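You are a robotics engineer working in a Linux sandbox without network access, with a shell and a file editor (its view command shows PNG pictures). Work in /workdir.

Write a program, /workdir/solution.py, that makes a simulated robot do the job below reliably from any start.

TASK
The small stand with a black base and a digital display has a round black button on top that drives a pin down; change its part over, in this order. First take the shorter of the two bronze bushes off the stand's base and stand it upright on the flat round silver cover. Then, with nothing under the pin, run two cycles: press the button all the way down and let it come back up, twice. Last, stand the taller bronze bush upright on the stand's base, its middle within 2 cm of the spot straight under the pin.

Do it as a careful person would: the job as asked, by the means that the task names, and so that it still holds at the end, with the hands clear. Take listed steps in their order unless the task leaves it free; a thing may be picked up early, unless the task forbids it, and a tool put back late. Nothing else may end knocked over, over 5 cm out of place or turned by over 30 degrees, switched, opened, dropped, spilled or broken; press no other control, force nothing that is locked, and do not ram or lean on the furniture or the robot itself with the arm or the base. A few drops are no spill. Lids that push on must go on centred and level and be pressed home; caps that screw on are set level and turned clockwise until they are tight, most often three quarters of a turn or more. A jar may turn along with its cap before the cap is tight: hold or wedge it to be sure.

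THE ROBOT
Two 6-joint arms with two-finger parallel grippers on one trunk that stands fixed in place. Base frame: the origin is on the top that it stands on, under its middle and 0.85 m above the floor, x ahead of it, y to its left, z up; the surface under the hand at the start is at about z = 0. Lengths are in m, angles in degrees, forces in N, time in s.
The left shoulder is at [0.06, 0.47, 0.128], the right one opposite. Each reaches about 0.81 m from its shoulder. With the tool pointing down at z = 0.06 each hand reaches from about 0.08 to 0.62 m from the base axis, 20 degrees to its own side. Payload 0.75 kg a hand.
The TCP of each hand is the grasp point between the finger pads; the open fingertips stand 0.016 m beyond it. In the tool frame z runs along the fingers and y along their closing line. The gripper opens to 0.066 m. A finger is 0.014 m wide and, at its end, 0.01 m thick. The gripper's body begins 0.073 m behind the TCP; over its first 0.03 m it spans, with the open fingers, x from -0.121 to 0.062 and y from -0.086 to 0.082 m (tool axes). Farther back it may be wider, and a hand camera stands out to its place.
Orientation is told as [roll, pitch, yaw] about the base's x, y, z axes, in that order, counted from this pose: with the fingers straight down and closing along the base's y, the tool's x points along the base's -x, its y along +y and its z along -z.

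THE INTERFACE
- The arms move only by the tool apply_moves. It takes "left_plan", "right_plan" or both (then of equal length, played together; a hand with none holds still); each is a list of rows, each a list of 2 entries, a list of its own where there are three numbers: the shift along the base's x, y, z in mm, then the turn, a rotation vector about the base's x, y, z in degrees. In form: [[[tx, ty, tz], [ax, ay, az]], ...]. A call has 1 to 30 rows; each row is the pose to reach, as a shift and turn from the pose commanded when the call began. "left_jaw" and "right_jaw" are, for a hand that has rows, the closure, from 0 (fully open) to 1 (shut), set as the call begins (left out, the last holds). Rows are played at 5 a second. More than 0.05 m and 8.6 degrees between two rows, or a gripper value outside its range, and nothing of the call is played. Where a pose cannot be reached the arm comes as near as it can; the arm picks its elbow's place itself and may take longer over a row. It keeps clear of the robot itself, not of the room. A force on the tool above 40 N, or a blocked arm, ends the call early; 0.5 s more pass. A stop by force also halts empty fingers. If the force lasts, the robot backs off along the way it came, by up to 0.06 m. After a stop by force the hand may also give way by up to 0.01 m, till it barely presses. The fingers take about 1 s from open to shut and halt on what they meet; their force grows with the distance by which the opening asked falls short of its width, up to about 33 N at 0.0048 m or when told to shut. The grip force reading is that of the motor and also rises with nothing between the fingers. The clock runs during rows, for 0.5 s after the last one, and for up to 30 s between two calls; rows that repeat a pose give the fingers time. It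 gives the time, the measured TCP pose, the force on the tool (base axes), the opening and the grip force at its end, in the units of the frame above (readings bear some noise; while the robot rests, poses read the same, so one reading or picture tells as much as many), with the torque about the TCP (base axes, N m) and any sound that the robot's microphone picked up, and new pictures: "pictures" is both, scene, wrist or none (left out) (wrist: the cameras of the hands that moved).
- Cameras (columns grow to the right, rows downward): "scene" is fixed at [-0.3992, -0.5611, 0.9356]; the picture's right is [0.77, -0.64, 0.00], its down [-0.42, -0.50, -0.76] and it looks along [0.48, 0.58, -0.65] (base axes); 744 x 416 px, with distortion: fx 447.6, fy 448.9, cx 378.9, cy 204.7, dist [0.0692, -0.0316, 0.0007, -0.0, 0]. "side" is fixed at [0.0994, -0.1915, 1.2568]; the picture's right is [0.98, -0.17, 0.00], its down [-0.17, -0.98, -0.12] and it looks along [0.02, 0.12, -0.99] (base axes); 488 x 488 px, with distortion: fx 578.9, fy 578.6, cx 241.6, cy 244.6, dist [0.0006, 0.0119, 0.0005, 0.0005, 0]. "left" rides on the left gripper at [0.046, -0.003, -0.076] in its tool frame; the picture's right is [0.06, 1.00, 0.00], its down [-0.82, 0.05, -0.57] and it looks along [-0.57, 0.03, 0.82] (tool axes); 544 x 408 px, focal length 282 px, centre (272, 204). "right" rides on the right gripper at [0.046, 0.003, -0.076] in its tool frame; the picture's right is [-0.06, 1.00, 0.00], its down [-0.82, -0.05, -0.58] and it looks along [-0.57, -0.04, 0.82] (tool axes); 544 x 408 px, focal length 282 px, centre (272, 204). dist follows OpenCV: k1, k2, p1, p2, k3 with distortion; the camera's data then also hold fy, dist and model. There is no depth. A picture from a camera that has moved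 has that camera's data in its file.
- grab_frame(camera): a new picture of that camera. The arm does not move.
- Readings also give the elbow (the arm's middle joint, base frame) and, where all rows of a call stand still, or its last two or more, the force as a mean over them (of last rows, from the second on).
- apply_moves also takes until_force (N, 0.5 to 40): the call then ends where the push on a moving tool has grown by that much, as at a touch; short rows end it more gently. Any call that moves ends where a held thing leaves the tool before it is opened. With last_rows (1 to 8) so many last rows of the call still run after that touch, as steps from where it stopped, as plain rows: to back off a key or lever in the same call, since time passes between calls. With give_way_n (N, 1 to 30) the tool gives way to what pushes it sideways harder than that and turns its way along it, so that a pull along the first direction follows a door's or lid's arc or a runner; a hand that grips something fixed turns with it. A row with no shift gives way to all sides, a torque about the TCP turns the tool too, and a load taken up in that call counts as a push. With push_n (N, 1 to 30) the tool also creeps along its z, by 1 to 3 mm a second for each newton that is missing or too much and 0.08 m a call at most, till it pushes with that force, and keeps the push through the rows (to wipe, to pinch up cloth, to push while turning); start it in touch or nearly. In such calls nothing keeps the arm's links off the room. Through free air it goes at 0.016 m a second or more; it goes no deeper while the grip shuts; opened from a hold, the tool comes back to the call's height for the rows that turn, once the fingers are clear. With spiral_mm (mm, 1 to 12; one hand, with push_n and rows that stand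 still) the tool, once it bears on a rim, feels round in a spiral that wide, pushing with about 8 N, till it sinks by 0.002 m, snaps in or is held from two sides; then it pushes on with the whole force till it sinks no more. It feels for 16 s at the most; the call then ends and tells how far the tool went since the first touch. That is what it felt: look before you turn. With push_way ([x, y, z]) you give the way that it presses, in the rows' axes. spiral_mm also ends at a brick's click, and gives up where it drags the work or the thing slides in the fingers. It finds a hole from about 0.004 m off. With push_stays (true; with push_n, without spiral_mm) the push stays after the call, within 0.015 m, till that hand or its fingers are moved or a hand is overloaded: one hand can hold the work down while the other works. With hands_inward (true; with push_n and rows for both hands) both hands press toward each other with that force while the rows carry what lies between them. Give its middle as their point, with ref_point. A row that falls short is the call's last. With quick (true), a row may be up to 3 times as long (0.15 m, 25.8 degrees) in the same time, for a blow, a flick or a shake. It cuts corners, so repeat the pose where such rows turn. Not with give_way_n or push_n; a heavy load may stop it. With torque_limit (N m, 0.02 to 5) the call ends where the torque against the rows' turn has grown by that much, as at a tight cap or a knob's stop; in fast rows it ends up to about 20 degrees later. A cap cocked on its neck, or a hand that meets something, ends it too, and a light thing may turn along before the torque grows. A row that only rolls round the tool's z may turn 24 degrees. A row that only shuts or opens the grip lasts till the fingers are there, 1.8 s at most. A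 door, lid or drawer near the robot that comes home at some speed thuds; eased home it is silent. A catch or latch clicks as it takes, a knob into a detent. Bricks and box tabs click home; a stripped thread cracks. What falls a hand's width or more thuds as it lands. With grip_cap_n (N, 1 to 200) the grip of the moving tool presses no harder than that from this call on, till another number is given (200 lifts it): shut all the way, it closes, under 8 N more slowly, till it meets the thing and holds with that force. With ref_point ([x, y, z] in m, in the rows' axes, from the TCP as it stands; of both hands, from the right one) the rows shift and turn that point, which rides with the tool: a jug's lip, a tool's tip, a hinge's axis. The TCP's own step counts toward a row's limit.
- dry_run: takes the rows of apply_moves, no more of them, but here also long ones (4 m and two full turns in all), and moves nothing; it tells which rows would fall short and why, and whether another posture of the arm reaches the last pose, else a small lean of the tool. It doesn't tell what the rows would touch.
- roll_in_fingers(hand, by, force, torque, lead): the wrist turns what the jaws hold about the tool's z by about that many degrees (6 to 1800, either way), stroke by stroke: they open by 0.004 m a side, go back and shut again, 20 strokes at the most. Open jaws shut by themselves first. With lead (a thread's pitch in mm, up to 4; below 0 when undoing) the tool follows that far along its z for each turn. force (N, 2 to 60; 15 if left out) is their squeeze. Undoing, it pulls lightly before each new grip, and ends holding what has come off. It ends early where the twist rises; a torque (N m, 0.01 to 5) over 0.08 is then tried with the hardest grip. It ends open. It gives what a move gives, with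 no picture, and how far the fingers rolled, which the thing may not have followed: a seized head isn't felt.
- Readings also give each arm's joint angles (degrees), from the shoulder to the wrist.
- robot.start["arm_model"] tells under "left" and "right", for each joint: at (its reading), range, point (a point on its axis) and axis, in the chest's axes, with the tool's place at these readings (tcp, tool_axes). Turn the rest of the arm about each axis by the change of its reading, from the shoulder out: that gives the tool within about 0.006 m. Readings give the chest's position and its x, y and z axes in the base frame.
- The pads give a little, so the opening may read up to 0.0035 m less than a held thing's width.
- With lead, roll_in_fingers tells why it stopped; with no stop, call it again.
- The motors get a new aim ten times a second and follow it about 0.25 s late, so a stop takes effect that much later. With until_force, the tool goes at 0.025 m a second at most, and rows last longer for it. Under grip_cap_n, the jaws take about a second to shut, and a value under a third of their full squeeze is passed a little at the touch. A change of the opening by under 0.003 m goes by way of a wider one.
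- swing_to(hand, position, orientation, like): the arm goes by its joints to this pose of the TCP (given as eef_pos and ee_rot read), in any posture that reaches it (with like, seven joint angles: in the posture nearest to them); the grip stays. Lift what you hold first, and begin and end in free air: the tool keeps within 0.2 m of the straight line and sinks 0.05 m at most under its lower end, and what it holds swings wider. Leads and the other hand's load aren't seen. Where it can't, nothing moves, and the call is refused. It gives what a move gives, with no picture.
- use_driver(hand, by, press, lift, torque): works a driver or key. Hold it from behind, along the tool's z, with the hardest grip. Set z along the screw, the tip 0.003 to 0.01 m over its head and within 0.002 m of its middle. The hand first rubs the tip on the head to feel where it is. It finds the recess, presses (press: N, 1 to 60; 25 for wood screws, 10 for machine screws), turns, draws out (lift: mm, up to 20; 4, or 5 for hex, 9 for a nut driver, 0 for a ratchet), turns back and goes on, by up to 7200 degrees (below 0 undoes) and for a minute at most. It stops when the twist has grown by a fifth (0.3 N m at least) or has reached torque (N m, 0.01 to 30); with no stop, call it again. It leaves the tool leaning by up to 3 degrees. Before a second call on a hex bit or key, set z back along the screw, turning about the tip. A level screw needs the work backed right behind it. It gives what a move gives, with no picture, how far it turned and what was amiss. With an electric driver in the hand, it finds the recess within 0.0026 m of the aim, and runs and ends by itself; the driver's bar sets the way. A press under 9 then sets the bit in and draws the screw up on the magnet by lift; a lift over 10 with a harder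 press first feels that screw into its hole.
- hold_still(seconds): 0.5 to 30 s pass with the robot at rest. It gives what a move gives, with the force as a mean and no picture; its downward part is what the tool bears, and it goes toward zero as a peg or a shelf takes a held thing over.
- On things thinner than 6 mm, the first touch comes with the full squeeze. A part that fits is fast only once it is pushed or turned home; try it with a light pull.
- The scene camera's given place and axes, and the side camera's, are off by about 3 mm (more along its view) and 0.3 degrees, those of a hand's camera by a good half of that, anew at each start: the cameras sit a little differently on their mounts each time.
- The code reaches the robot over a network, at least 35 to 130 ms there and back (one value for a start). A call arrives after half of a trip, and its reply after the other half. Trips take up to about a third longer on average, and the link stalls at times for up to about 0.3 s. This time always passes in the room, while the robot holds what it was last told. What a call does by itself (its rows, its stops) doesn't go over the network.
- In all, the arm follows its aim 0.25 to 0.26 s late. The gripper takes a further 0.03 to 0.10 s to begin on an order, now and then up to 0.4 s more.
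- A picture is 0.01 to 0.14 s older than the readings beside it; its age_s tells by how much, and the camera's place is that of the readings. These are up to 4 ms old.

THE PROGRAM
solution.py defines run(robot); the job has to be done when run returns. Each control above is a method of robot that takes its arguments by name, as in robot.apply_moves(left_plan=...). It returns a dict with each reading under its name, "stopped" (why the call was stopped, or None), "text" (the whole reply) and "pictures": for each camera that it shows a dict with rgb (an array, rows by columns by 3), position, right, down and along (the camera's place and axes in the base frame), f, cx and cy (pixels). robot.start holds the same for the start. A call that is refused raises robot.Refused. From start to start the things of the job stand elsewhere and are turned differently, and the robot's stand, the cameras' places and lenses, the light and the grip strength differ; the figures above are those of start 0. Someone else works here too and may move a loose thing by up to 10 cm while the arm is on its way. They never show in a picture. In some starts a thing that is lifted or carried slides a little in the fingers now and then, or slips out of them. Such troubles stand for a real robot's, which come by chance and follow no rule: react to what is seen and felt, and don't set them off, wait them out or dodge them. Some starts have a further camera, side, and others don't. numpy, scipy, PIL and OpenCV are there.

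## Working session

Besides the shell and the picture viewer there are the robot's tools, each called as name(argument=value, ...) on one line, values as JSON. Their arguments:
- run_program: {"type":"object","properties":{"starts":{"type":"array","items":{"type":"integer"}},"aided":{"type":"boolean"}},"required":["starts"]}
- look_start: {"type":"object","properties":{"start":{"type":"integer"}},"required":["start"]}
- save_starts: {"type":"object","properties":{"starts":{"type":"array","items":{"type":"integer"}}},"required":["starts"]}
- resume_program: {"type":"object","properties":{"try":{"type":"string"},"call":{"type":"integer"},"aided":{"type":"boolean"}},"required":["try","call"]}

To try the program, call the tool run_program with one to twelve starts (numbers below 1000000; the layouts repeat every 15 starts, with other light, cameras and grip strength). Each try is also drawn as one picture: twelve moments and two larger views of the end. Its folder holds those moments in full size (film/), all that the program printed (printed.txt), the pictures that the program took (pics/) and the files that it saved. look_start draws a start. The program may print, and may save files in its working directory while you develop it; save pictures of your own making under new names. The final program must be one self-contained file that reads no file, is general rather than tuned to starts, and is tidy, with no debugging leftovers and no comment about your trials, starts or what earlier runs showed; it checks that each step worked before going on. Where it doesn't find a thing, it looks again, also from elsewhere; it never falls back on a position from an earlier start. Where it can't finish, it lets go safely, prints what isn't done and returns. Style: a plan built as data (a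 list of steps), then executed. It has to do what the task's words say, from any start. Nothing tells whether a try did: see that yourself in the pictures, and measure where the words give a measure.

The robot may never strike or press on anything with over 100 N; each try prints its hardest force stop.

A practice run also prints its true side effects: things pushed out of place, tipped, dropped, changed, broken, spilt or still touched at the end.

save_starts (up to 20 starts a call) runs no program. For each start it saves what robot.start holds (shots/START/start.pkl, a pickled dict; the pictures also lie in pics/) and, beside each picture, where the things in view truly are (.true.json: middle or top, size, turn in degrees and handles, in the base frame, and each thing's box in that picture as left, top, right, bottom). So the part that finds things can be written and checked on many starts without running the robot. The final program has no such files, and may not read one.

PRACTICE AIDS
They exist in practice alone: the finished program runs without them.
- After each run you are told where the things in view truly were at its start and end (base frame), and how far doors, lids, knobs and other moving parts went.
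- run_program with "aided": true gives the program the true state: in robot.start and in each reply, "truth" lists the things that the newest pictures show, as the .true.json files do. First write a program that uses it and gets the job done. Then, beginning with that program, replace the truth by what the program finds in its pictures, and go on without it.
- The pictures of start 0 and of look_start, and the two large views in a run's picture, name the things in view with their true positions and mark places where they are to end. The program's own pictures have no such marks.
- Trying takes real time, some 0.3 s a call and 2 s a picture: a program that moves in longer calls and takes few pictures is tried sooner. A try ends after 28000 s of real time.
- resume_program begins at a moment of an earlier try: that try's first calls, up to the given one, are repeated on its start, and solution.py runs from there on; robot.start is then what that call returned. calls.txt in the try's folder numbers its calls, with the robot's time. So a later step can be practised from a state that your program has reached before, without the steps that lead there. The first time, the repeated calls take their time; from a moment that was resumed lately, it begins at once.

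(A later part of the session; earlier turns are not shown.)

run_program(starts=[202,205,207,208,211,214], aided=true)

```text
start 202: the program ran to its end; ended at 107 s after 47 calls; force stops 0; side effects: none; picture: runs/027_start202/film.png
truly, at the start (base frame, m): bronze bush middle [0.33, -0.05, 0.061], turned -90.0 degrees; bearing cover middle [0.093, -0.175, 0.006], turned -161.0 degrees; gauge plunger middle [0.333, -0.05, 0.203], slid to -0.0 (shut 0.0, open 0.07); bronze bush middle [0.117, 0.087, 0.025], turned 23.0 degrees; gauge table top [0.333, -0.05, 0.045], turned 180.0 degrees; metal ring middle [0.39, 0.475, 0.135], turned -100.0 degrees; thirty-first bench conveyor roller middle [0.39, 0.482, 0.044], turned to -0.0 degrees (shut 0.0, open 360.0); thirty-second bench conveyor roller middle [0.39, 0.437, 0.044], turned to -0.0 degrees (shut 0.0, open 360.0); thirtieth bench conveyor roller middle [0.39, 0.528, 0.044], turned to -0.0 degrees (shut 0.0, open 360.0); bench scale middle [0.372, -0.445, 0.03], turned -90.0 degrees; tare button middle [0.207, -0.52, 0.042], slid to -0.0 (shut 0.0, open 0.002); thirty-third bench conveyor roller middle [0.39, 0.391, 0.044], turned to -0.0 degrees (shut 0.0, open 360.0); twenty-ninth bench conveyor roller middle [0.39, 0.574, 0.044], turned to -0.0 degrees (shut 0.0, open 360.0); thirty-fourth bench conveyor roller middle [0.39, 0.345, 0.044], turned to 0.0 degrees (shut 0.0, open 360.0); twenty-eighth bench conveyor roller middle [0.39, 0.62, 0.044], turned to 0.0 degrees (shut 0.0, open 360.0); track direction switch middle [0.335, 0.237, 0.073], turned to 0.0 degrees (shut 0.0, open 70.0)
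truly, at the end (base frame, m): bronze bush middle [0.33, -0.05, 0.061], turned -90.0 degrees; bearing cover middle [0.093, -0.175, 0.006], turned -161.0 degrees; gauge plunger middle [0.333, -0.05, 0.203], slid to -0.0 (shut 0.0, open 0.07); bronze bush middle [0.117, 0.087, 0.025], turned 23.0 degrees; gauge table top [0.333, -0.05, 0.045], turned 180.0 degrees; metal ring middle [0.39, 0.475, 0.135], turned -100.0 degrees; thirty-first bench conveyor roller middle [0.39, 0.482, 0.044], turned to -0.0 degrees (shut 0.0, open 360.0); thirty-second bench conveyor roller middle [0.39, 0.437, 0.044], turned to -0.0 degrees (shut 0.0, open 360.0); thirtieth bench conveyor roller middle [0.39, 0.528, 0.044], turned to -0.0 degrees (shut 0.0, open 360.0); thirty-third bench conveyor roller middle [0.39, 0.391, 0.044], turned to -0.0 degrees (shut 0.0, open 360.0); twenty-ninth bench conveyor roller middle [0.39, 0.574, 0.044], turned to -0.0 degrees (shut 0.0, open 360.0); thirty-fourth bench conveyor roller middle [0.39, 0.345, 0.044], turned to 0.0 degrees (shut 0.0, open 360.0); twenty-eighth bench conveyor roller middle [0.39, 0.62, 0.044], turned to 0.0 degrees (shut 0.0, open 360.0); track direction switch middle [0.335, 0.237, 0.073], turned to 0.0 degrees (shut 0.0, open 70.0); track stop button middle [0.265, 0.237, 0.067], slid to -0.0 (shut 0.0, open 0.004); twenty-seventh bench conveyor roller middle [0.39, 0.665, 0.044], turned to 0.0 degrees (shut 0.0, open 360.0)
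truly, parts that move: gauge plunger slides from 0 (shut) to 70 (open) mm: -0 at the start, -0 to -0 on the way, -0 at the end; thirty-first bench conveyor roller turns from 0 (shut) to 360 (open) degrees: -0 at the start, -0 to -0 on the way, -0 at the end; thirty-second bench conveyor roller turns from 0 (shut) to 360 (open) degrees: -0 at the start, -0 to -0 on the way, -0 at the end; thirtieth bench conveyor roller turns from 0 (shut) to 360 (open) degrees: -0 at the start, -0 to -0 on the way, -0 at the end; tare button slides from 0 (shut) to 2 (open) mm: -0 at the start, -0 to -0 on the way, -0 at the end; thirty-third bench conveyor roller turns from 0 (shut) to 360 (open) degrees: -0 at the start, -0 to -0 on the way, -0 at the end; twenty-ninth bench conveyor roller turns from 0 (shut) to 360 (open) degrees: -0 at the start, -0 to -0 on the way, -0 at the end; thirty-fourth bench conveyor roller turns from 0 (shut) to 360 (open) degrees: 0 at the start, 0 to 0 on the way, 0 at the end
Trouble: there is no way to take the shorter bush
Trouble: there is no way to take the shorter bush
Trouble: there is no way to take the shorter bush
Trouble: there is no way to take the shorter bush
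Trouble: there is no way to take the shorter bush
Trouble: there is no way to take the shorter bush
Trouble: there is no way to take the shorter bush
Trouble: there is no way to take the shorter bush
Not done: stand the shorter bush on the cover; run the first cycle; run the second cycle; stand the taller bush under the pin; clear the hands and check both bushes

start 205: the program ran to its end; ended at 220 s after 117 calls; force stops 0; side effects: none; picture: runs/027_start205/film.png
truly, at the start (base frame, m): bronze bush middle [0.33, -0.176, 0.061], turned -90.0 degrees; bearing cover middle [0.067, -0.271, 0.006], turned 159.0 degrees; gauge plunger middle [0.333, -0.176, 0.203], slid to -0.0 (shut 0.0, open 0.07); bronze bush middle [0.052, -0.101, 0.025], turned 56.0 degrees; gauge table top [0.333, -0.176, 0.045], turned 180.0 degrees; metal ring middle [0.39, 0.375, 0.135], turned -100.0 degrees; twenty-ninth bench conveyor roller middle [0.39, 0.474, 0.044], turned to -0.0 degrees (shut 0.0, open 360.0); thirtieth bench conveyor roller middle [0.39, 0.428, 0.044], turned to -0.0 degrees (shut 0.0, open 360.0); twenty-eighth bench conveyor roller middle [0.39, 0.52, 0.044], turned to 0.0 degrees (shut 0.0, open 360.0); metal ring middle [0.39, 0.7, 0.135], turned -86.0 degrees; thirty-first bench conveyor roller middle [0.39, 0.382, 0.044], turned to -0.0 degrees (shut 0.0, open 360.0); twenty-seventh bench conveyor roller middle [0.39, 0.565, 0.044], turned to 0.0 degrees (shut 0.0, open 360.0); bench scale middle [0.372, -0.571, 0.03], turned -90.0 degrees; thirty-second bench conveyor roller middle [0.39, 0.337, 0.044], turned to -0.0 degrees (shut 0.0, open 360.0); twenty-sixth bench conveyor roller middle [0.39, 0.611, 0.044], turned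 to 0.0 degrees (shut 0.0, open 360.0); thirty-third bench conveyor roller middle [0.39, 0.291, 0.044], turned to -0.0 degrees (shut 0.0, open 360.0)
truly, at the end (base frame, m): bronze bush middle [0.072, -0.27, 0.028], turned -90.0 degrees; bearing cover middle [0.067, -0.271, 0.006], turned 159.0 degrees; gauge plunger middle [0.333, -0.176, 0.203], slid to -0.0 (shut 0.0, open 0.07); bronze bush middle [0.335, -0.176, 0.07], turned -2.0 degrees; gauge table top [0.333, -0.176, 0.045], turned 180.0 degrees; metal ring middle [0.39, 0.375, 0.135], turned -100.0 degrees; twenty-ninth bench conveyor roller middle [0.39, 0.474, 0.044], turned to -0.0 degrees (shut 0.0, open 360.0); thirtieth bench conveyor roller middle [0.39, 0.428, 0.044], turned to -0.0 degrees (shut 0.0, open 360.0); twenty-eighth bench conveyor roller middle [0.39, 0.52, 0.044], turned to 0.0 degrees (shut 0.0, open 360.0); metal ring middle [0.39, 0.7, 0.135], turned -86.0 degrees; thirty-first bench conveyor roller middle [0.39, 0.382, 0.044], turned to -0.0 degrees (shut 0.0, open 360.0); twenty-seventh bench conveyor roller middle [0.39, 0.565, 0.044], turned to 0.0 degrees (shut 0.0, open 360.0); thirty-second bench conveyor roller middle [0.39, 0.337, 0.044], turned to -0.0 degrees (shut 0.0, open 360.0); twenty-sixth bench conveyor roller middle [0.39, 0.611, 0.044], turned to 0.0 degrees (shut 0.0, open 360.0); thirty-third bench conveyor roller middle [0.39, 0.291, 0.044], turned to -0.0 degrees (shut 0.0, open 360.0); twenty-fifth bench conveyor roller middle [0.39, 0.657, 0.044], turned to 0.0 degrees (shut 0.0, open 360.0)
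truly, parts that move: gauge plunger slides from 0 (shut) to 70 (open) mm: -0 at the start, -0 to 70 on the way, -0 at the end; twenty-ninth bench conveyor roller turns from 0 (shut) to 360 (open) degrees: -0 at the start, -0 to -0 on the way, -0 at the end; thirtieth bench conveyor roller turns from 0 (shut) to 360 (open) degrees: -0 at the start, -0 to -0 on the way, -0 at the end; twenty-eighth bench conveyor roller turns from 0 (shut) to 360 (open) degrees: 0 at the start, 0 to 0 on the way, 0 at the end; thirty-first bench conveyor roller turns from 0 (shut) to 360 (open) degrees: -0 at the start, -0 to -0 on the way, -0 at the end; twenty-seventh bench conveyor roller turns from 0 (shut) to 360 (open) degrees: 0 at the start, 0 to 0 on the way, 0 at the end; thirty-second bench conveyor roller turns from 0 (shut) to 360 (open) degrees: -0 at the start, -0 to -0 on the way, -0 at the end; twenty-sixth bench conveyor roller turns from 0 (shut) to 360 (open) degrees: 0 at the start, 0 to 0 on the way, 0 at the end
Done: stand the shorter bush on the cover
Done: run the first cycle
Done: run the second cycle
Done: stand the taller bush under the pin
Done: clear the hands and check both bushes

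start 207: the program ran to its end; ended at 299 s after 138 calls; force stops 0; side effects: none; picture: runs/027_start207/film.png
truly, at the start (base frame, m): bronze bush middle [0.33, -0.125, 0.061], turned -90.0 degrees; bearing cover middle [0.065, -0.165, 0.006], turned -133.0 degrees; gauge plunger middle [0.333, -0.125, 0.203], slid to -0.0 (shut 0.0, open 0.07); bronze bush middle [0.098, 0.049, 0.025], turned 141.0 degrees; gauge table top [0.333, -0.125, 0.045], turned 180.0 degrees; metal ring middle [0.39, 0.425, 0.135], turned -100.0 degrees; thirtieth bench conveyor roller middle [0.39, 0.478, 0.044], turned to -0.0 degrees (shut 0.0, open 360.0); thirty-first bench conveyor roller middle [0.39, 0.432, 0.044], turned to -0.0 degrees (shut 0.0, open 360.0); twenty-ninth bench conveyor roller middle [0.39, 0.524, 0.044], turned to -0.0 degrees (shut 0.0, open 360.0); bench scale middle [0.372, -0.52, 0.03], turned -90.0 degrees; thirty-second bench conveyor roller middle [0.39, 0.387, 0.044], turned to -0.0 degrees (shut 0.0, open 360.0); twenty-eighth bench conveyor roller middle [0.39, 0.57, 0.044], turned to 0.0 degrees (shut 0.0, open 360.0); tare button middle [0.207, -0.595, 0.042], slid to -0.0 (shut 0.0, open 0.002); thirty-third bench conveyor roller middle [0.39, 0.341, 0.044], turned to -0.0 degrees (shut 0.0, open 360.0); twenty-seventh bench conveyor roller middle [0.39, 0.615, 0.044], turned to 0.0 degrees (shut 0.0, open 360.0); metal ring middle [0.39, 0.75, 0.135], turned -86.0 degrees
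truly, at the end (base frame, m): bronze bush middle [0.063, -0.161, 0.028], turned -41.0 degrees; bearing cover middle [0.065, -0.165, 0.006], turned -133.0 degrees; gauge plunger middle [0.333, -0.125, 0.203], slid to -0.0 (shut 0.0, open 0.07); bronze bush middle [0.332, -0.126, 0.07], turned -157.0 degrees; gauge table top [0.333, -0.125, 0.045], turned -180.0 degrees; metal ring middle [0.39, 0.425, 0.135], turned -100.0 degrees; thirtieth bench conveyor roller middle [0.39, 0.478, 0.044], turned to -0.0 degrees (shut 0.0, open 360.0); thirty-first bench conveyor roller middle [0.39, 0.432, 0.044], turned to -0.0 degrees (shut 0.0, open 360.0); twenty-ninth bench conveyor roller middle [0.39, 0.524, 0.044], turned to -0.0 degrees (shut 0.0, open 360.0); metal ring middle [0.39, 0.75, 0.135], turned -86.0 degrees; thirty-second bench conveyor roller middle [0.39, 0.387, 0.044], turned to -0.0 degrees (shut 0.0, open 360.0); tare button middle [0.207, -0.595, 0.042], slid to -0.0 (shut 0.0, open 0.002); twenty-eighth bench conveyor roller middle [0.39, 0.57, 0.044], turned to 0.0 degrees (shut 0.0, open 360.0); bench scale middle [0.372, -0.52, 0.03], turned -90.0 degrees; thirty-third bench conveyor roller middle [0.39, 0.341, 0.044], turned to -0.0 degrees (shut 0.0, open 360.0); twenty-seventh bench conveyor roller middle [0.39, 0.615, 0.044], turned to 0.0 degrees (shut 0.0, open 360.0)
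truly, parts that move: gauge plunger slides from 0 (shut) to 70 (open) mm: -0 at the start, -0 to 70 on the way, -0 at the end; thirtieth bench conveyor roller turns from 0 (shut) to 360 (open) degrees: -0 at the start, -0 to -0 on the way, -0 at the end; thirty-first bench conveyor roller turns from 0 (shut) to 360 (open) degrees: -0 at the start, -0 to -0 on the way, -0 at the end; twenty-ninth bench conveyor roller turns from 0 (shut) to 360 (open) degrees: -0 at the start, -0 to -0 on the way, -0 at the end; thirty-second bench conveyor roller turns from 0 (shut) to 360 (open) degrees: -0 at the start, -0 to -0 on the way, -0 at the end; twenty-eighth bench conveyor roller turns from 0 (shut) to 360 (open) degrees: 0 at the start, 0 to 0 on the way, 0 at the end; tare button slides from 0 (shut) to 2 (open) mm: -0 at the start, -0 to -0 on the way, -0 at the end; thirty-third bench conveyor roller turns from 0 (shut) to 360 (open) degrees: -0 at the start, -0 to -0 on the way, -0 at the end
Trouble: the shorter bush lies otherwise than planned
Done: stand the shorter bush on the cover
Done: run the first cycle
Done: run the second cycle
Done: stand the taller bush under the pin
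Done: clear the hands and check both bushes

start 208: the program ran to its end; ended at 257 s after 124 calls; force stops 0; side effects: none; picture: runs/027_start208/film.png
truly, at the start (base frame, m): bronze bush middle [0.33, -0.029, 0.061], turned -90.0 degrees; bearing cover middle [0.108, -0.133, 0.006], turned -170.0 degrees; gauge plunger middle [0.333, -0.029, 0.203], slid to -0.0 (shut 0.0, open 0.07); bronze bush middle [0.138, 0.192, 0.025], turned 26.0 degrees; gauge table top [0.333, -0.029, 0.045], turned 180.0 degrees; metal ring middle [0.39, 0.325, 0.135], turned -100.0 degrees; metal ring middle [0.39, 0.65, 0.135], turned -86.0 degrees; twenty-eighth bench conveyor roller middle [0.39, 0.47, 0.044], turned to 0.0 degrees (shut 0.0, open 360.0); twenty-ninth bench conveyor roller middle [0.39, 0.424, 0.044], turned to -0.0 degrees (shut 0.0, open 360.0); twenty-seventh bench conveyor roller middle [0.39, 0.515, 0.044], turned to 0.0 degrees (shut 0.0, open 360.0); tare button middle [0.207, -0.499, 0.042], slid to -0.0 (shut 0.0, open 0.002); bench scale middle [0.372, -0.424, 0.03], turned -90.0 degrees; thirtieth bench conveyor roller middle [0.39, 0.378, 0.044], turned to -0.0 degrees (shut 0.0, open 360.0); twenty-sixth bench conveyor roller middle [0.39, 0.561, 0.044], turned to 0.0 degrees (shut 0.0, open 360.0); thirty-first bench conveyor roller middle [0.39, 0.332, 0.044], turned to -0.0 degrees (shut 0.0, open 360.0); twenty-fifth bench conveyor roller middle [0.39, 0.607, 0.044], turned to 0.0 degrees (shut 0.0, open 360.0)
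truly, at the end (base frame, m): bronze bush middle [0.108, -0.134, 0.028], turned -80.0 degrees; bearing cover middle [0.108, -0.133, 0.006], turned -170.0 degrees; gauge plunger middle [0.333, -0.029, 0.203], slid to -0.0 (shut 0.0, open 0.07); bronze bush middle [0.335, -0.024, 0.07], turned 26.0 degrees; gauge table top [0.333, -0.029, 0.045], turned 180.0 degrees; metal ring middle [0.39, 0.325, 0.135], turned -100.0 degrees; metal ring middle [0.39, 0.65, 0.135], turned -86.0 degrees; tare button middle [0.207, -0.499, 0.042], slid to -0.0 (shut 0.0, open 0.002); twenty-eighth bench conveyor roller middle [0.39, 0.47, 0.044], turned to 0.0 degrees (shut 0.0, open 360.0); twenty-ninth bench conveyor roller middle [0.39, 0.424, 0.044], turned to -0.0 degrees (shut 0.0, open 360.0); twenty-seventh bench conveyor roller middle [0.39, 0.515, 0.044], turned to 0.0 degrees (shut 0.0, open 360.0); thirtieth bench conveyor roller middle [0.39, 0.378, 0.044], turned to -0.0 degrees (shut 0.0, open 360.0); twenty-sixth bench conveyor roller middle [0.39, 0.561, 0.044], turned to 0.0 degrees (shut 0.0, open 360.0); bench scale middle [0.372, -0.424, 0.03], turned -90.0 degrees; thirty-first bench conveyor roller middle [0.39, 0.332, 0.044], turned to -0.0 degrees (shut 0.0, open 360.0); twenty-fifth bench conveyor roller middle [0.39, 0.607, 0.044], turned to 0.0 degrees (shut 0.0, open 360.0)
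truly, parts that move: gauge plunger slides from 0 (shut) to 70 (open) mm: -0 at the start, -0 to 70 on the way, -0 at the end; twenty-eighth bench conveyor roller turns from 0 (shut) to 360 (open) degrees: 0 at the start, 0 to 0 on the way, 0 at the end; twenty-ninth bench conveyor roller turns from 0 (shut) to 360 (open) degrees: -0 at the start, -0 to -0 on the way, -0 at the end; twenty-seventh bench conveyor roller turns from 0 (shut) to 360 (open) degrees: 0 at the start, 0 to 0 on the way, 0 at the end; tare button slides from 0 (shut) to 2 (open) mm: -0 at the start, -0 to -0 on the way, -0 at the end; thirtieth bench conveyor roller turns from 0 (shut) to 360 (open) degrees: -0 at the start, -0 to -0 on the way, -0 at the end; twenty-sixth bench conveyor roller turns from 0 (shut) to 360 (open) degrees: 0 at the start, 0 to 0 on the way, 0 at the end; thirty-first bench conveyor roller turns from 0 (shut) to 360 (open) degrees: -0 at the start, -0 to -0 on the way, -0 at the end
Done: stand the shorter bush on the cover
Done: run the first cycle
Done: run the second cycle
Done: stand the taller bush under the pin
Done: clear the hands and check both bushes

start 211: the program ran to its end; ended at 360 s after 191 calls; force stops 0; side effects: none; picture: runs/027_start211/film.png
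truly, at the start (base frame, m): bronze bush middle [0.33, -0.284, 0.061], turned -90.0 degrees; bearing cover middle [0.152, -0.283, 0.006], turned -146.0 degrees; gauge plunger middle [0.333, -0.284, 0.203], slid to -0.0 (shut 0.0, open 0.07); bronze bush middle [0.135, -0.099, 0.025], turned -42.0 degrees; gauge table top [0.333, -0.284, 0.045], turned 180.0 degrees; metal ring middle [0.39, 0.55, 0.135], turned -86.0 degrees; twenty-sixth bench conveyor roller middle [0.39, 0.461, 0.044], turned to 0.0 degrees (shut 0.0, open 360.0); twenty-fifth bench conveyor roller middle [0.39, 0.507, 0.044], turned to 0.0 degrees (shut 0.0, open 360.0); twenty-seventh bench conveyor roller middle [0.39, 0.415, 0.044], turned to 0.0 degrees (shut 0.0, open 360.0); twenty-fourth bench conveyor roller middle [0.39, 0.553, 0.044], turned to 0.0 degrees (shut 0.0, open 360.0); twenty-eighth bench conveyor roller middle [0.39, 0.37, 0.044], turned to 0.0 degrees (shut 0.0, open 360.0); metal ring middle [0.39, 0.225, 0.135], turned -100.0 degrees; twenty-third bench conveyor roller middle [0.39, 0.598, 0.044], turned to 0.0 degrees (shut 0.0, open 360.0); twenty-ninth bench conveyor roller middle [0.39, 0.324, 0.044], turned to -0.0 degrees (shut 0.0, open 360.0); height gauge middle [0.38, -0.284, 0.143], turned -90.0 degrees; twenty-second bench conveyor roller middle [0.39, 0.644, 0.044], turned to 0.0 degrees (shut 0.0, open 360.0)
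truly, at the end (base frame, m): bronze bush middle [0.154, -0.282, 0.028], turned -36.0 degrees; bearing cover middle [0.152, -0.283, 0.006], turned -146.0 degrees; gauge plunger middle [0.333, -0.284, 0.203], slid to -0.0 (shut 0.0, open 0.07); bronze bush middle [0.329, -0.283, 0.07], turned -83.0 degrees; gauge table top [0.333, -0.284, 0.045], turned 180.0 degrees; metal ring middle [0.39, 0.55, 0.135], turned -86.0 degrees; twenty-sixth bench conveyor roller middle [0.39, 0.461, 0.044], turned to 0.0 degrees (shut 0.0, open 360.0); twenty-fifth bench conveyor roller middle [0.39, 0.507, 0.044], turned to 0.0 degrees (shut 0.0, open 360.0); twenty-seventh bench conveyor roller middle [0.39, 0.415, 0.044], turned to 0.0 degrees (shut 0.0, open 360.0); twenty-fourth bench conveyor roller middle [0.39, 0.553, 0.044], turned to 0.0 degrees (shut 0.0, open 360.0); twenty-eighth bench conveyor roller middle [0.39, 0.37, 0.044], turned to 0.0 degrees (shut 0.0, open 360.0); metal ring middle [0.39, 0.225, 0.135], turned -100.0 degrees; twenty-third bench conveyor roller middle [0.39, 0.598, 0.044], turned to 0.0 degrees (shut 0.0, open 360.0); twenty-ninth bench conveyor roller middle [0.39, 0.324, 0.044], turned to -0.0 degrees (shut 0.0, open 360.0); twenty-second bench conveyor roller middle [0.39, 0.644, 0.044], turned to 0.0 degrees (shut 0.0, open 360.0); thirtieth bench conveyor roller middle [0.39, 0.278, 0.044], turned to -0.0 degrees (shut 0.0, open 360.0)
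truly, parts that move: gauge plunger slides from 0 (shut) to 70 (open) mm: -0 at the start, -0 to 70 on the way, -0 at the end; twenty-sixth bench conveyor roller turns from 0 (shut) to 360 (open) degrees: 0 at the start, 0 to 0 on the way, 0 at the end; twenty-fifth bench conveyor roller turns from 0 (shut) to 360 (open) degrees: 0 at the start, 0 to 0 on the way, 0 at the end; twenty-seventh bench conveyor roller turns from 0 (shut) to 360 (open) degrees: 0 at the start, 0 to 0 on the way, 0 at the end; twenty-fourth bench conveyor roller turns from 0 (shut) to 360 (open) degrees: 0 at the start, 0 to 0 on the way, 0 at the end; twenty-eighth bench conveyor roller turns from 0 (shut) to 360 (open) degrees: 0 at the start, 0 to 0 on the way, 0 at the end; twenty-third bench conveyor roller turns from 0 (shut) to 360 (open) degrees: 0 at the start, 0 to 0 on the way, 0 at the end; twenty-ninth bench conveyor roller turns from 0 (shut) to 360 (open) degrees: -0 at the start, -0 to -0 on the way, -0 at the end
Trouble: the shorter bush lies otherwise than planned
Done: stand the shorter bush on the cover
Trouble: something is in the way of the right hand
Done: run the first cycle
Done: run the second cycle
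Done: stand the taller bush under the pin
Done: clear the hands and check both bushes

start 214: the program ran to its end; ended at 321 s after 125 calls; force stops 0; side effects: bush tipped; picture: runs/027_start214/film.png
truly, at the start (base frame, m): bronze bush middle [0.33, -0.115, 0.061], turned -90.0 degrees; bearing cover middle [0.162, -0.206, 0.006], turned 169.0 degrees; gauge plunger middle [0.333, -0.115, 0.203], slid to -0.0 (shut 0.0, open 0.07); bronze bush middle [0.091, -0.074, 0.025], turned -2.0 degrees; gauge table top [0.333, -0.115, 0.045], turned 180.0 degrees; metal ring middle [0.39, 0.425, 0.135], turned -100.0 degrees; thirtieth bench conveyor roller middle [0.39, 0.478, 0.044], turned to -0.0 degrees (shut 0.0, open 360.0); thirty-first bench conveyor roller middle [0.39, 0.432, 0.044], turned to -0.0 degrees (shut 0.0, open 360.0); twenty-ninth bench conveyor roller middle [0.39, 0.524, 0.044], turned to -0.0 degrees (shut 0.0, open 360.0); bench scale middle [0.372, -0.51, 0.03], turned -90.0 degrees; thirty-second bench conveyor roller middle [0.39, 0.387, 0.044], turned to -0.0 degrees (shut 0.0, open 360.0); twenty-eighth bench conveyor roller middle [0.39, 0.57, 0.044], turned to 0.0 degrees (shut 0.0, open 360.0); tare button middle [0.207, -0.585, 0.042], slid to -0.0 (shut 0.0, open 0.002); thirty-third bench conveyor roller middle [0.39, 0.341, 0.044], turned to -0.0 degrees (shut 0.0, open 360.0); twenty-seventh bench conveyor roller middle [0.39, 0.615, 0.044], turned to 0.0 degrees (shut 0.0, open 360.0); thirty-fourth bench conveyor roller middle [0.39, 0.295, 0.044], turned to 0.0 degrees (shut 0.0, open 360.0)
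truly, at the end (base frame, m): bronze bush middle [0.221, -0.058, 0.019], turned -167.0 degrees; bearing cover middle [0.162, -0.206, 0.006], turned 169.0 degrees; gauge plunger middle [0.333, -0.115, 0.203], slid to -0.0 (shut 0.0, open 0.07); bronze bush middle [0.091, -0.074, 0.025], turned -2.0 degrees; gauge table top [0.333, -0.115, 0.045], turned 180.0 degrees; metal ring middle [0.39, 0.425, 0.135], turned -100.0 degrees; thirtieth bench conveyor roller middle [0.39, 0.478, 0.044], turned to -0.0 degrees (shut 0.0, open 360.0); thirty-first bench conveyor roller middle [0.39, 0.432, 0.044], turned to -0.0 degrees (shut 0.0, open 360.0); twenty-ninth bench conveyor roller middle [0.39, 0.524, 0.044], turned to -0.0 degrees (shut 0.0, open 360.0); thirty-second bench conveyor roller middle [0.39, 0.387, 0.044], turned to -0.0 degrees (shut 0.0, open 360.0); twenty-eighth bench conveyor roller middle [0.39, 0.57, 0.044], turned to 0.0 degrees (shut 0.0, open 360.0); thirty-third bench conveyor roller middle [0.39, 0.341, 0.044], turned to -0.0 degrees (shut 0.0, open 360.0); twenty-seventh bench conveyor roller middle [0.39, 0.615, 0.044], turned to 0.0 degrees (shut 0.0, open 360.0); thirty-fourth bench conveyor roller middle [0.39, 0.295, 0.044], turned to 0.0 degrees (shut 0.0, open 360.0); metal ring middle [0.39, 0.75, 0.135], turned -86.0 degrees; twenty-sixth bench conveyor roller middle [0.39, 0.661, 0.044], turned to 0.0 degrees (shut 0.0, open 360.0)
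truly, parts that move: gauge plunger slides from 0 (shut) to 70 (open) mm: -0 at the start, -0 to -0 on the way, -0 at the end; thirtieth bench conveyor roller turns from 0 (shut) to 360 (open) degrees: -0 at the start, -0 to -0 on the way, -0 at the end; thirty-first bench conveyor roller turns from 0 (shut) to 360 (open) degrees: -0 at the start, -0 to -0 on the way, -0 at the end; twenty-ninth bench conveyor roller turns from 0 (shut) to 360 (open) degrees: -0 at the start, -0 to -0 on the way, -0 at the end; thirty-second bench conveyor roller turns from 0 (shut) to 360 (open) degrees: -0 at the start, -0 to -0 on the way, -0 at the end; twenty-eighth bench conveyor roller turns from 0 (shut) to 360 (open) degrees: 0 at the start, 0 to 0 on the way, 0 at the end; tare button slides from 0 (shut) to 2 (open) mm: -0 at the start, -0 to -0 on the way, -0 at the end; thirty-third bench conveyor roller turns from 0 (shut) to 360 (open) degrees: -0 at the start, -0 to -0 on the way, -0 at the end
Trouble: the right hand was stopped in row 1 (right hand): the held thing left the tool; the commanded pose is now the measured one
Trouble: the shorter bush is not where it was
Trouble: there is no way to take the shorter bush
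Trouble: there is no room to take the shorter bush this way
Trouble: there is no way to take the shorter bush
Trouble: there is no room to take the shorter bush this way
Trouble: there is no way to take the shorter bush
Trouble: there is no room to take the shorter bush this way
Not done: stand the shorter bush on the cover; run the first cycle; run the second cycle; stand the taller bush under the pin; clear the hands and check both bushes
```

```bash
cd /workdir; head -60 runs/027_start202/log.txt; cat dev/ov.py; cat dev/sum.py
```

```text
SURVEY
pic 1 scene t=-1.0
   fit foot   F sc 0.82 seen 1.00 at [0. 0. 0.] d [0. 0. 0.] tilt 0 step 0.6
   fit stand  F sc 0.78 seen 0.79 at [ 0.33  -0.054  0.   ] d [-19.7 -54.4   0. ] tilt 0 ERR [-2.7 -4.4  0. ]
   fit stand  F sc 0.78 seen 0.79 at [ 0.33  -0.055  0.   ] d [ 0.1 -0.2  0. ] tilt 0 ERR [-2.6 -4.5  0. ]
   fit cover  F sc 0.74 seen 1.00 at [0.274 0.289 0.   ] d [153.6 288.8   0. ] tilt 0 ERR [180.6 463.8   0. ]
   fit cover  F sc 0.74 seen 1.00 at [0.274 0.289 0.   ] d [-0.   0.1  0. ] tilt 0 ERR [180.6 463.9   0. ]
   fit short  F sc 0.87 seen 1.00 at [ 0.327 -0.053  0.061] d [-2.  -2.6  0. ] tilt 0 ERR [-2.7 -3.5  0. ]
   fit tall   F sc 0.93 seen 1.00 at [0.115 0.083 0.025] d [-0.2 -0.5  0. ] tilt 0 ERR [-2.5 -4.2  0. ]
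   fit green button F sc 0.88 seen 1.00 at [0.207 0.233 0.   ] d [ 1.6 37.2  0. ] tilt 0
   places {'stand': array([ 0.33 , -0.055,  0.   ]), 'cover': array([0.274, 0.289, 0.   ]), 'short': array([ 0.327, -0.053,  0.061]), 'tall': array([0.115, 0.083, 0.025])} lost set()
INSPECT short
 swing r [  0.4 -34.3  80.7  -0.4 100.6   0.1]
 swing r [100.7 -28.2 112.1 106.1 -82.4 -97.9]
 grip r 0.066 -> 0.0658
 may_go True
 travel True [ 79.2  20.7  98.1 134.2 -62.1 -77.5] F [-3.5, -12.8, 1.2] t=22.7
LOOK ('short',) {'arrived': True}
pic 2 right t=-1.0
   fit stand  W sc 0.82 seen 0.34 at [ 0.33  -0.055  0.   ] d [0. 0. 0.] tilt 0 step 2.6 ERR [-2.6 -4.5  0. ]
   fit short  W sc 0.90 seen 1.00 at [ 0.334 -0.047  0.061] d [6.4 6.2 0. ] tilt 0 step 1.4 ERR [3.6 2.8 0. ]
   offsets [ 0.6 -0.3  0.4  0.6 -2.9 -0.1]
RECOVER <run_path>.Trouble: there is no way to take the shorter bush
 grip r 0.066 -> 0.0658
SURVEY
pic 3 scene t=-1.0
   fit stand  F sc 0.91 seen 0.56 at [ 0.332 -0.052  0.   ] d [1.1 2.3 0. ] tilt 0 ERR [-1.4 -2.2  0. ]
   fit cover  F sc 0.84 seen 0.81 at [0.274 0.289 0.   ] d [ 0.1 -0.4  0. ] tilt 0 ERR [180.7 463.5   0. ]
   fit tall   F sc 0.93 seen 1.00 at [0.115 0.083 0.025] d [0. 0. 0.] tilt 0 ERR [-2.5 -4.2  0. ]
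   places {'stand': array([ 0.33 , -0.055,  0.   ]), 'cover': array([0.274, 0.289, 0.   ]), 'short': array([ 0.334, -0.047,  0.061]), 'tall': array([0.115, 0.083, 0.025])} lost set()
INSPECT short
 grip r 0.066 -> 0.0658
 may_go True
 travel True [ 77.9  22.1  95.4 134.4 -59.2 -79.7] F [-3.8, -12.8, 0.1] t=32.0
LOOK ('short',) {'arrived': True}
pic 4 right t=-1.0
   fit stand  W sc 0.83 seen 0.32 at [ 0.33  -0.055  0.   ] d [0. 0. 0.] tilt 0 step 2.0 ERR [-2.6 -4.5  0. ]
   fit short  W sc 0.90 seen 1.00 at [ 0.335 -0.047  0.061] d [ 1.1 -0.   0. ] tilt 0 step 0.2 ERR [4.7 2.8 0. ]
   offsets [ 0.7 -0.3  0.4  0.6 -3.1 -0.3]
RECOVER <run_path>.Trouble: there is no way to take the shorter bush
 grip r 0.066 -> 0.0658
SURVEY
pic 5 scene t=-1.0
   fit stand  F sc 0.90 seen 0.54 at [ 0.331 -0.053  0.   ] d [0.4 1.6 0. ] tilt 0 ERR [-2.1 -2.9  0. ]
   fit cover  F sc 0.83 seen 0.78 at [0.274 0.289 0.   ] d [ 0.6 -0.3  0. ] tilt 0 ERR [181.2 463.7   0. ]
   fit tall   F sc 0.93 seen 1.00 at [0.115 0.083 0.025] d [0.1 0.1 0. ] tilt 0 ERR [-2.4 -4.1  0. ]
   places {'stand': array([ 0.33 , -0.055,  0.   ]), 'cover': array([0.274, 0.289, 0.   ]), 'short': array([ 0.335, -0.047,  0.061]), 'tall': array([0.115, 0.083, 0.025])} lost set()
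INSPECT short
 grip r 0.066 -> 0.0658
 may_go True
 travel True [ 77.6  22.   96.  133.9 -58.4 -79. ] F [2.5, 15.8, -1.8] t=41.3
LOOK ('short',) {'arrived': True}
pic 6 right t=-1.0
   fit stand  W sc 0.83 seen 0.32 at [ 0.33  -0.055  0.   ] d [0. 0. 0.] tilt 0 step 2.2 ERR [-2.6 -4.5  0. ]
   fit short  W sc 0.88 seen 1.00 at [ 0.335 -0.047  0.061] d [0.2 0.5 0. ] tilt 0 step 0.1 ERR [4.8 3.3 0. ]
   offsets [ 0.7 -0.3  0.4  0.6 -3.2 -0.3]
RECOVER <run_path>.Trouble: there is no way to take the shorter bush
 grip r 0.066 -> 0.0658
SURVEY
pic 7 scene t=-1.0
# usage: ov.py run cols scale n n n ...   overlays of logged fits
exec(open('dev/vis.py').read())
def entries(run):
    D=pickle.load(open(sorted(glob.glob(f'runs/{run}*/log.pkl'),key=len)[0],'rb')); return D['start'],{e['n']:e for e in D['log']}
def arms_of(st,e):
    A=arms_for(st,st)
    for a,r in zip(A,e['reads']): a.reading=r; a.bend=int(np.sign(a.joints()[4]))
    return A
def view_of(st,e,f=None):
    A=arms_of(st,e); car={a.side:a for a in A}.get(e['cam']); est=car.offsets if car else Estimate(FIXED_CAMERA_DOUBT)
    if f and 'value' in f: est.value,est.root=f['value'],f['root']
    return View(e['pic'],est,car)
if __name__=='__main__' and sys.argv[0].endswith('ov.py'):
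    st,L=entries(sys.argv[1]); ims=[]; k=float(sys.argv[3])
    for n in map(int,sys.argv[4:]):
        e=L[n]; im=canvas(e['pic'],view_of(st,e),k); best={}
        for f in e['fits']:
            key=(f['name'],f['doubt'][2]>0 and f['doubt'][3]>0)
            if f['name'] in SHAPES and (key not in best or f['fit'][0]>best[key]['fit'][0]): best[key]=f
        txt=str(n)
        for f in best.values():
            v=view_of(st,e,f); v.learn(Sighting(*f['fit'])); draw(im,v,f['name'],f['fit'][2],[Solid(*b) for b in f['blockers']],dict(stand=(0,0,255),cover=(255,0,255)).get(f['name'],(0,255,0)),k); txt+=' %s %.2f'%(f['name'],f['fit'][0])
        if e['cam'] in('left','right'): im=np.ascontiguousarray(im[::-1,::-1])
        cv2.putText(im,txt,(4,16),0,.55,(0,255,255),2); ims.append(im)
    sheet(ims,int(sys.argv[2]))
# compact summary of run logs: sum.py prefix
import sys,glob,re
for d in sorted(glob.glob('runs/'+sys.argv[1]+'*')):
    out=[]; cur=None
    try: lines=open(d+'/log.txt').read().splitlines()
    except: continue
    best={}
    def flush():
        global best
        if best: out.append('['+cur+':'+' '.join('%s%.2f%s'%(k[:2],v[0],v[1]) for k,v in best.items())+']')
        best={}
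    for l in lines:
        t=l.split()
        if t[0]=='pic': flush(); cur=t[1]
        elif t[0]=='fit' and t[2]=='W':
            sc=float(t[4]); m=re.search(r'ERR \[(.*)\]',l); e=''
            if m and t[1]!='stand' and len(sys.argv)>2: e='(%s)'%','.join('%.0f'%float(x) for x in m.group(1).split())
            if float(t[6])>.2 and (t[1] not in best or sc>best[t[1]][0]): best[t[1]]=(sc,e)
        elif t[0] in('PICK','PUT','PRESS','RECOVER','INSPECT'): flush(); out.append('\n  '+(l[:90].replace('RECOVER <run_path>.Trouble:','!!') if t[0] in('RECOVER','INSPECT') else ' '.join(t[:4] if t[0]=='PICK' else t[:2] if t[0]=='PUT' else t[:1])+' h%s l%s'%tuple(l.strip('] ').split()[-2:])))
        elif t[0] in('lower','display','label'): flush(); out.append(t[0][:4]+t[-1])
        elif t[0]=='hold' and float(t[-3])>3: flush(); out.append('SLID'+t[-3])
        elif t[0]=='may_go' and t[1]=='False': flush(); out.append('NOGO')
    flush(); print(d[5:],' '.join(out).replace(' 0.',' .').replace('st0.','st.').replace('sh0.','sh.').replace('ta0.','ta.').replace('co0.','co.'))
```

```bash
cd /workdir; grep -n -v "^ go\|^ grip\|offsets" runs/027_start214/log.txt | cut -c1-220 | head -120
```

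```text
1:SURVEY
2:pic 1 scene t=-1.0
3:   fit foot   F sc 0.68 seen 1.00 at [0. 0. 0.] d [0. 0. 0.] tilt 0 step 1.1
4:   fit stand  F sc 0.79 seen 1.00 at [ 0.329 -0.113  0.   ] d [ -21.  -113.1    0. ] tilt 0 ERR [-4.   1.9  0. ]
5:   fit stand  F sc 0.78 seen 1.00 at [ 0.329 -0.113  0.   ] d [ 0.1 -0.1  0. ] tilt 0 ERR [-3.9  1.7  0. ]
6:   fit cover  F sc 0.95 seen 1.00 at [ 0.16  -0.204  0.   ] d [  39.7 -204.4    0. ] tilt 0 ERR [-2.3  1.6  0. ]
7:   fit cover  F sc 0.95 seen 1.00 at [ 0.16  -0.204  0.   ] d [ 0. -0.  0.] tilt 0 ERR [-2.3  1.6  0. ]
8:   fit short  F sc 0.83 seen 0.82 at [ 0.326 -0.114  0.061] d [1.4 0.  0. ] tilt 0 ERR [-4.   1.1  0. ]
9:   fit tall   F sc 0.32 seen 0.80 at [ 0.371 -0.195  0.025] d [6.6 5.6 0. ] tilt 0 ERR [ 280.2 -121.1    0. ]
10:   fit tall   F sc 0.90 seen 1.00 at [ 0.089 -0.073  0.025] d [-0.4  0.1  0. ] tilt 0 ERR [-2.   0.9  0. ]
11:   places {'stand': array([ 0.329, -0.113,  0.   ]), 'cover': array([ 0.16 , -0.204,  0.   ]), 'short': array([ 0.326, -0.114,  0.061]), 'tall': array([ 0.089, -0.073,  0.025])} lost set()
12: swing r [ -0.1 -34.1  80.7   0.  100.8  -0.4]
13: swing r [100.9 -28.  111.9 106.1 -82.8 -97.6]
15: may_go True
16: travel True [ 89.3  10.  115.4 121.3 -69.2 -60.7] F [-0.9, -12.5, 1.3] t=18.6
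17:PICK short right r0.79 [ 0.326 -0.114  0.066  0.    63.   ]
18:LOOK ('short',) {'arrived': True}
19:pic 2 right t=-1.0
20:   fit stand  W sc 0.87 seen 0.84 at [ 0.329 -0.113  0.   ] d [0. 0. 0.] tilt 0 step 1.2 ERR [-3.9  1.7  0. ]
21:   fit short  W sc 0.87 seen 1.00 at [ 0.327 -0.113  0.061] d [1.4 0.5 0. ] tilt 0 step 0.1 ERR [-2.6  1.6  0. ]
25:LOOK ('short',) {'arrived': False}
26:pic 3 right t=-1.0
27:   fit short  W sc 0.75 seen 1.00 at [ 0.325 -0.114  0.061] d [-2.2 -0.4  0. ] tilt 0 step 0.4 ERR [-4.8  1.3  0. ]
28:   fit short  W sc 0.75 seen 1.00 at [ 0.325 -0.113  0.061] d [-2.4 -0.1  0. ] tilt 0 step 0.3 ERR [-5.   1.5  0. ]
29:   fit short  W sc 0.75 seen 1.00 at [ 0.324 -0.113  0.061] d [-3.3  0.4  0. ] tilt 0 step 0.9 ERR [-6.  2.  0.]
36:LOOK ('short',) {'arrived': False}
37:pic 4 right t=-1.0
38:   fit short  W sc 0.84 seen 1.00 at [ 0.326 -0.113  0.061] d [0.6 0.4 0. ] tilt 0 step 0.2 ERR [-4.1  1.7  0. ]
44:pic 5 right t=-1.0
45:   fit short  W sc 0.89 seen 0.71 at [ 0.326 -0.115  0.07 ] d [ 0.2 -1.6  0.9] tilt 0 ERR [-3.   0.9  0.5]
46:   hold [ 3.5 -1.6  2.1] slid 1.8 tilt 0.5
48:SURVEY
49:pic 6 scene t=-1.0
50:   fit stand  F sc 0.77 seen 0.92 at [ 0.329 -0.113  0.   ] d [-0.1  0.1  0. ] tilt 0 ERR [-4.   1.9  0. ]
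51:   fit cover  F sc 0.85 seen 0.32 at [ 0.156 -0.206  0.   ] d [-3.2 -1.1  0. ] tilt 0 ERR [-5.5  0.4  0. ]
52:   fit tall   F sc 0.79 seen 0.32 at [ 0.087 -0.072  0.025] d [-2.4  0.9  0. ] tilt 0 ERR [-4.4  1.8  0. ]
53:   places {'stand': array([ 0.329, -0.113,  0.   ]), 'cover': array([ 0.16 , -0.204,  0.   ]), 'tall': array([ 0.089, -0.073,  0.025])} lost set()
54: may_go True
55: STOPPED stopped in row 1 (right hand): the held thing left the tool; the commanded pose is now the measured one time_s: 40.4 left_eef_pos: [0.3, 0.4699, 0.3265] left_ee_rot: [0.0, 0.5, -0.2] left_ft_force: [-1.5, -0.
56:RECOVER <run_path>.Trouble: the right hand was stopped in row 1 (right hand): the held thing left the tool; the commanded pose is now the measured one
58:SURVEY
59:pic 7 scene t=-1.0
60:   fit stand  F sc 0.76 seen 0.90 at [ 0.329 -0.113  0.   ] d [-0.   0.4  0. ] tilt 0 ERR [-3.9  2.2  0. ]
61:   fit cover  F sc 0.86 seen 0.35 at [ 0.156 -0.205  0.   ] d [-4.2 -0.8  0. ] tilt 0 ERR [-6.4  0.8  0. ]
62:   fit short  F sc 0.43 seen 0.55 at [ 0.398 -0.195  0.016] d [10.8  5.3  0. ] tilt 0 ERR [ 177.5 -136.9   -3. ]
63:   fit short  F sc 0.52 seen 0.42 at [ 0.395 -0.192  0.019] d [7.5 8.  0. ] tilt 90 ERR [ 174.2 -134.2    0.5]
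64:   fit short  F sc 0.56 seen 0.55 at [ 0.4   -0.198  0.019] d [12.5  1.8  0. ] tilt 90 ERR [ 179.2 -140.4    0.5]
65:   fit short  F sc 0.52 seen 0.42 at [ 0.398 -0.195  0.019] d [10.   5.1  0. ] tilt 90 ERR [ 176.7 -137.1    0.5]
66:   fit tall   F sc 0.80 seen 0.32 at [ 0.087 -0.072  0.025] d [-2.2  0.9  0. ] tilt 0 ERR [-4.2  1.8  0. ]
67:   places {'stand': array([ 0.329, -0.113,  0.   ]), 'cover': array([ 0.16 , -0.204,  0.   ]), 'tall': array([ 0.089, -0.073,  0.025]), 'short': array([ 0.4  , -0.198,  0.019])} lost set()
68:INSPECT short
69: may_go True
70: travel True [101.1 -28.4 112.3 105.8 -83.1 -98.2] F [-0.9, -0.1, -6.4] t=56.2
71: swing r [  0.  -34.2  80.6   0.3 100.2  -0.2]
72: swing r [  0.  -34.4  80.6   0.  100.2   0. ]
74: may_go True
75: travel True [ 34.2   2.  129.2  11.9  26.6 -20.5] F [-9.9, -6.8, 2.3] t=78.4
76:LOOK ('short',) {'arrived': True}
77:pic 8 right t=-1.0
78:   fit stand  W sc 0.79 seen 0.23 at [ 0.329 -0.113  0.   ] d [0. 0. 0.] tilt 0 step 0.7 ERR [-3.9  1.7  0. ]
79:   fit short  W sc 0.17 seen 1.00 at [ 0.412 -0.207  0.019] d [11.3 -8.5  0. ] tilt 90 step 2.8 ERR [ 190.5 -148.9    0.5]
80:   fit short  W sc 0.21 seen 0.73 at [ 0.418 -0.205  0.019] d [17.3 -6.6  0. ] tilt 90 step 2.7 ERR [ 196.6 -147.     0.5]
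81:   fit short  W sc 0.39 seen 0.23 at [ 0.451 -0.188  0.019] d [50.5 10.1  0. ] tilt 90 step 0.5 ERR [ 229.7 -130.3    0.5]
82:   fit short  W sc 0.09 seen 0.81 at [ 0.316 -0.22   0.016] d [8.4 0.8 0. ] tilt 0 step 0.5 ERR [  94.9 -162.    -3. ]
83:   fit short  W sc 0.38 seen 0.53 at [ 0.31  -0.199  0.019] d [ 2.6 22.   0. ] tilt 90 step 1.0 ERR [  89.2 -140.9    0.5]
84:   fit short  W sc 0.11 seen 0.71 at [ 0.329 -0.193  0.019] d [21.  27.5  0. ] tilt 90 step 0.6 ERR [ 107.5 -135.4    0.5]
85:   fit short  W sc 0.11 seen 0.63 at [ 0.322 -0.195  0.019] d [14.3 26.   0. ] tilt 90 step 0.6 ERR [ 100.8 -136.8    0.5]
86:   fit short  W sc 0.14 seen 0.58 at [ 0.3   -0.199  0.019] d [-7.7 21.8  0. ] tilt 90 step 0.6 ERR [  78.8 -141.1    0.5]
87:   fit short  W sc 0.09 seen 0.84 at [ 0.32  -0.211  0.016] d [-14.1  -1.1   0. ] tilt 0 step 1.1 ERR [  99.4 -153.1   -3. ]
88:   fit short  W sc 0.35 seen 0.41 at [ 0.341 -0.188  0.019] d [ 6.7 22.   0. ] tilt 90 step 0.3 ERR [ 120.2 -130.1    0.5]
89:   fit short  W sc 0.16 seen 0.62 at [ 0.329 -0.191  0.019] d [-5.8 19.3  0. ] tilt 90 step 0.6 ERR [ 107.7 -132.7    0.5]
90:   fit short  W sc 0.15 seen 0.58 at [ 0.327 -0.19   0.019] d [-7.  20.2  0. ] tilt 90 step 0.6 ERR [ 106.5 -131.8    0.5]
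91:   fit short  W sc 0.09 seen 0.45 at [ 0.345 -0.184  0.019] d [10.  25.7  0. ] tilt 90 step 0.5 ERR [ 123.5 -126.3    0.5]
92:   fit short  W sc 0.07 seen 0.80 at [ 0.314 -0.215  0.016] d [ 29.8 -12.8   0. ] tilt 0 step 1.0 ERR [  93.4 -157.3   -3. ]
93:   fit short  W sc 0.38 seen 0.54 at [ 0.317 -0.187  0.019] d [32.2 15.   0. ] tilt 90 step 0.5 ERR [  95.8 -129.5    0.5]
94:   fit short  W sc 0.09 seen 0.66 at [ 0.312 -0.194  0.019] d [27.8  8.3  0. ] tilt 90 step 0.4 ERR [  91.3 -136.1    0.5]
95:   fit short  W sc 0.04 seen 0.68 at [ 0.306 -0.194  0.019] d [21.   8.7  0. ] tilt 90 step 0.6 ERR [  84.6 -135.7    0.5]
96:   fit short  W sc 0.36 seen 0.53 at [ 0.304 -0.194  0.019] d [19.5  8.8  0. ] tilt 90 step 0.8 ERR [  83.  -135.7    0.5]
97:   fit short  W sc 0.15 seen 0.79 at [ 0.418 -0.222  0.016] d [49.2 -2.8  0. ] tilt 0 step 0.7 ERR [ 197.4 -164.3   -3. ]
98:   fit short  W sc 0.25 seen 0.58 at [ 0.364 -0.197  0.019] d [-5.6 22.3  0. ] tilt 90 step 0.4 ERR [ 142.6 -139.2    0.5]
99:   fit short  W sc 0.17 seen 0.83 at [ 0.418 -0.208  0.019] d [48.5 11.4  0. ] tilt 90 step 2.5 ERR [ 196.7 -150.     0.5]
100:   fit short  W sc 0.13 seen 1.00 at [ 0.404 -0.216  0.019] d [34.9  3.5  0. ] tilt 90 step 2.3 ERR [ 183.1 -158.     0.5]
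101:   fit short  W sc 0.10 seen 1.00 at [ 0.404 -0.222  0.019] d [34.8 -2.2  0. ] tilt 90 step 0.9 ERR [ 183.  -163.6    0.5]
102:RECOVER <run_path>.Trouble: the shorter bush is not where it was
105:SURVEY
106:pic 9 scene t=-1.0
107:   fit stand  F sc 0.77 seen 0.98 at [ 0.33  -0.113  0.   ] d [0.5 0.3 0. ] tilt 0 ERR [-3.4  2.   0. ]
108:   fit cover  F sc 0.95 seen 1.00 at [ 0.16  -0.204  0.   ] d [-0.2  0.   0. ] tilt 0 ERR [-2.4  1.6  0. ]
109:   fit short  F sc 0.39 seen 0.30 at [ 0.472 -0.184  0.016] d [ 6.7 14.8  0. ] tilt 0 ERR [ 250.6 -126.2   -3. ]
110:   fit short  F sc 0.49 seen 0.33 at [ 0.471 -0.192  0.019] d [6.4 7.5 0. ] tilt 90 ERR [ 250.3 -133.6    0.5]
111:   fit short  F sc 0.46 seen 0.27 at [ 0.464 -0.195  0.019] d [-0.6  3.9  0. ] tilt 90 ERR [ 243.3 -137.2    0.5]
112:   fit short  F sc 0.52 seen 0.45 at [ 0.473 -0.196  0.019] d [8.  3.4 0. ] tilt 90 ERR [ 251.9 -137.7    0.5]
113:   fit short  F sc 0.55 seen 0.24 at [ 0.468 -0.189  0.019] d [3.2 9.9 0. ] tilt 90 ERR [ 247.1 -131.2    0.5]
114:   fit short  F sc 0.40 seen 0.55 at [ 0.335 -0.195  0.016] d [12.   6.6  0. ] tilt 0 ERR [ 114.3 -136.7   -3. ]
115:   fit short  F sc 0.45 seen 0.39 at [ 0.336 -0.191  0.019] d [12.7 10.6  0. ] tilt 90 ERR [ 115.  -132.7    0.5]
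116:   fit short  F sc 0.40 seen 0.57 at [ 0.332 -0.193  0.019] d [9. 8. 0.] tilt 90 ERR [ 111.2 -135.3    0.5]
117:   fit short  F sc 0.54 seen 0.55 at [ 0.331 -0.199  0.019] d [7.9 2.6 0. ] tilt 90 ERR [ 110.2 -140.7    0.5]
118:   fit short  F sc 0.37 seen 0.36 at [ 0.335 -0.192  0.019] d [11.3  9.   0. ] tilt 90 ERR [ 113.5 -134.3    0.5]
119:   fit short  F sc 0.61 seen 1.00 at [ 0.225 -0.055  0.016] d [5.2 1.4 0. ] tilt 0 ERR [ 3.8  2.6 -3. ]
120:   fit short  F sc 0.78 seen 1.00 at [ 0.216 -0.058  0.019] d [-3.8 -1.3  0. ] tilt 90 ERR [-5.3 -0.1  0.5]
121:   fit short  F sc 0.78 seen 1.00 at [ 0.215 -0.056  0.019] d [-4.2  0.5  0. ] tilt 90 ERR [-5.6  1.6  0.5]
122:   fit short  F sc 0.89 seen 1.00 at [ 0.218 -0.058  0.019] d [-1.6 -1.5  0. ] tilt 90 ERR [-3.  -0.4  0.5]
123:   fit short  F sc 0.77 seen 1.00 at [ 0.218 -0.06   0.019] d [-1.8 -2.7  0. ] tilt 90 ERR [-3.2 -1.5  0.5]
124:   fit tall   F sc 0.90 seen 1.00 at [ 0.089 -0.073  0.025] d [ 0. -0.  0.] tilt 0 ERR [-2.   0.8  0. ]
125:   places {'stand': array([ 0.329, -0.113,  0.   ]), 'cover': array([ 0.16 , -0.204,  0.   ]), 'tall': array([ 0.089, -0.073,  0.025]), 'short': array([ 0.218, -0.058,  0.019])} lost set()
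126:INSPECT short
128: may_go True
129: travel True [ 86.   13.8 111.6 -29.7  51.8  89.3] F [-0.7, 1.5, 4.6] t=110.4
130:LOOK ('short',) {'arrived': True}
131:pic 10 right t=-1.0
132:   fit stand  W sc 0.62 seen 0.24 at [ 0.329 -0.113  0.   ] d [0. 0. 0.] tilt 0 step 1.3 ERR [-3.9  1.7  0. ]
133:   fit short  W sc 0.82 seen 1.00 at [ 0.214 -0.061  0.019] d [-4.6 -3.1  0. ] tilt 90 step 0.8 ERR [-7.3 -2.6  0.5]
134:   label 1.0
136:RECOVER <run_path>.Trouble: there is no way to take the shorter bush
139:SURVEY
140:pic 11 scene t=-1.0
141:   fit stand  F sc 0.75 seen 0.85 at [ 0.33  -0.113  0.   ] d [0.6 0.2 0. ] tilt 0 ERR [-3.4  1.9  0. ]
142:   fit cover  F sc 0.90 seen 0.49 at [ 0.158 -0.204  0.   ] d [-1.9  0.2  0. ] tilt 0 ERR [-4.2  1.7  0. ]
143:   fit short  F sc 0.54 seen 0.18 at [ 0.213 -0.059  0.019] d [-0.3  2.   0. ] tilt 90 ERR [-7.6 -0.6  0.5]
144:   fit short  F sc 0.38 seen 0.55 at [ 0.386 -0.195  0.016] d [-9.6  6.3  0. ] tilt 0 ERR [ 165.4 -136.5   -3. ]
```

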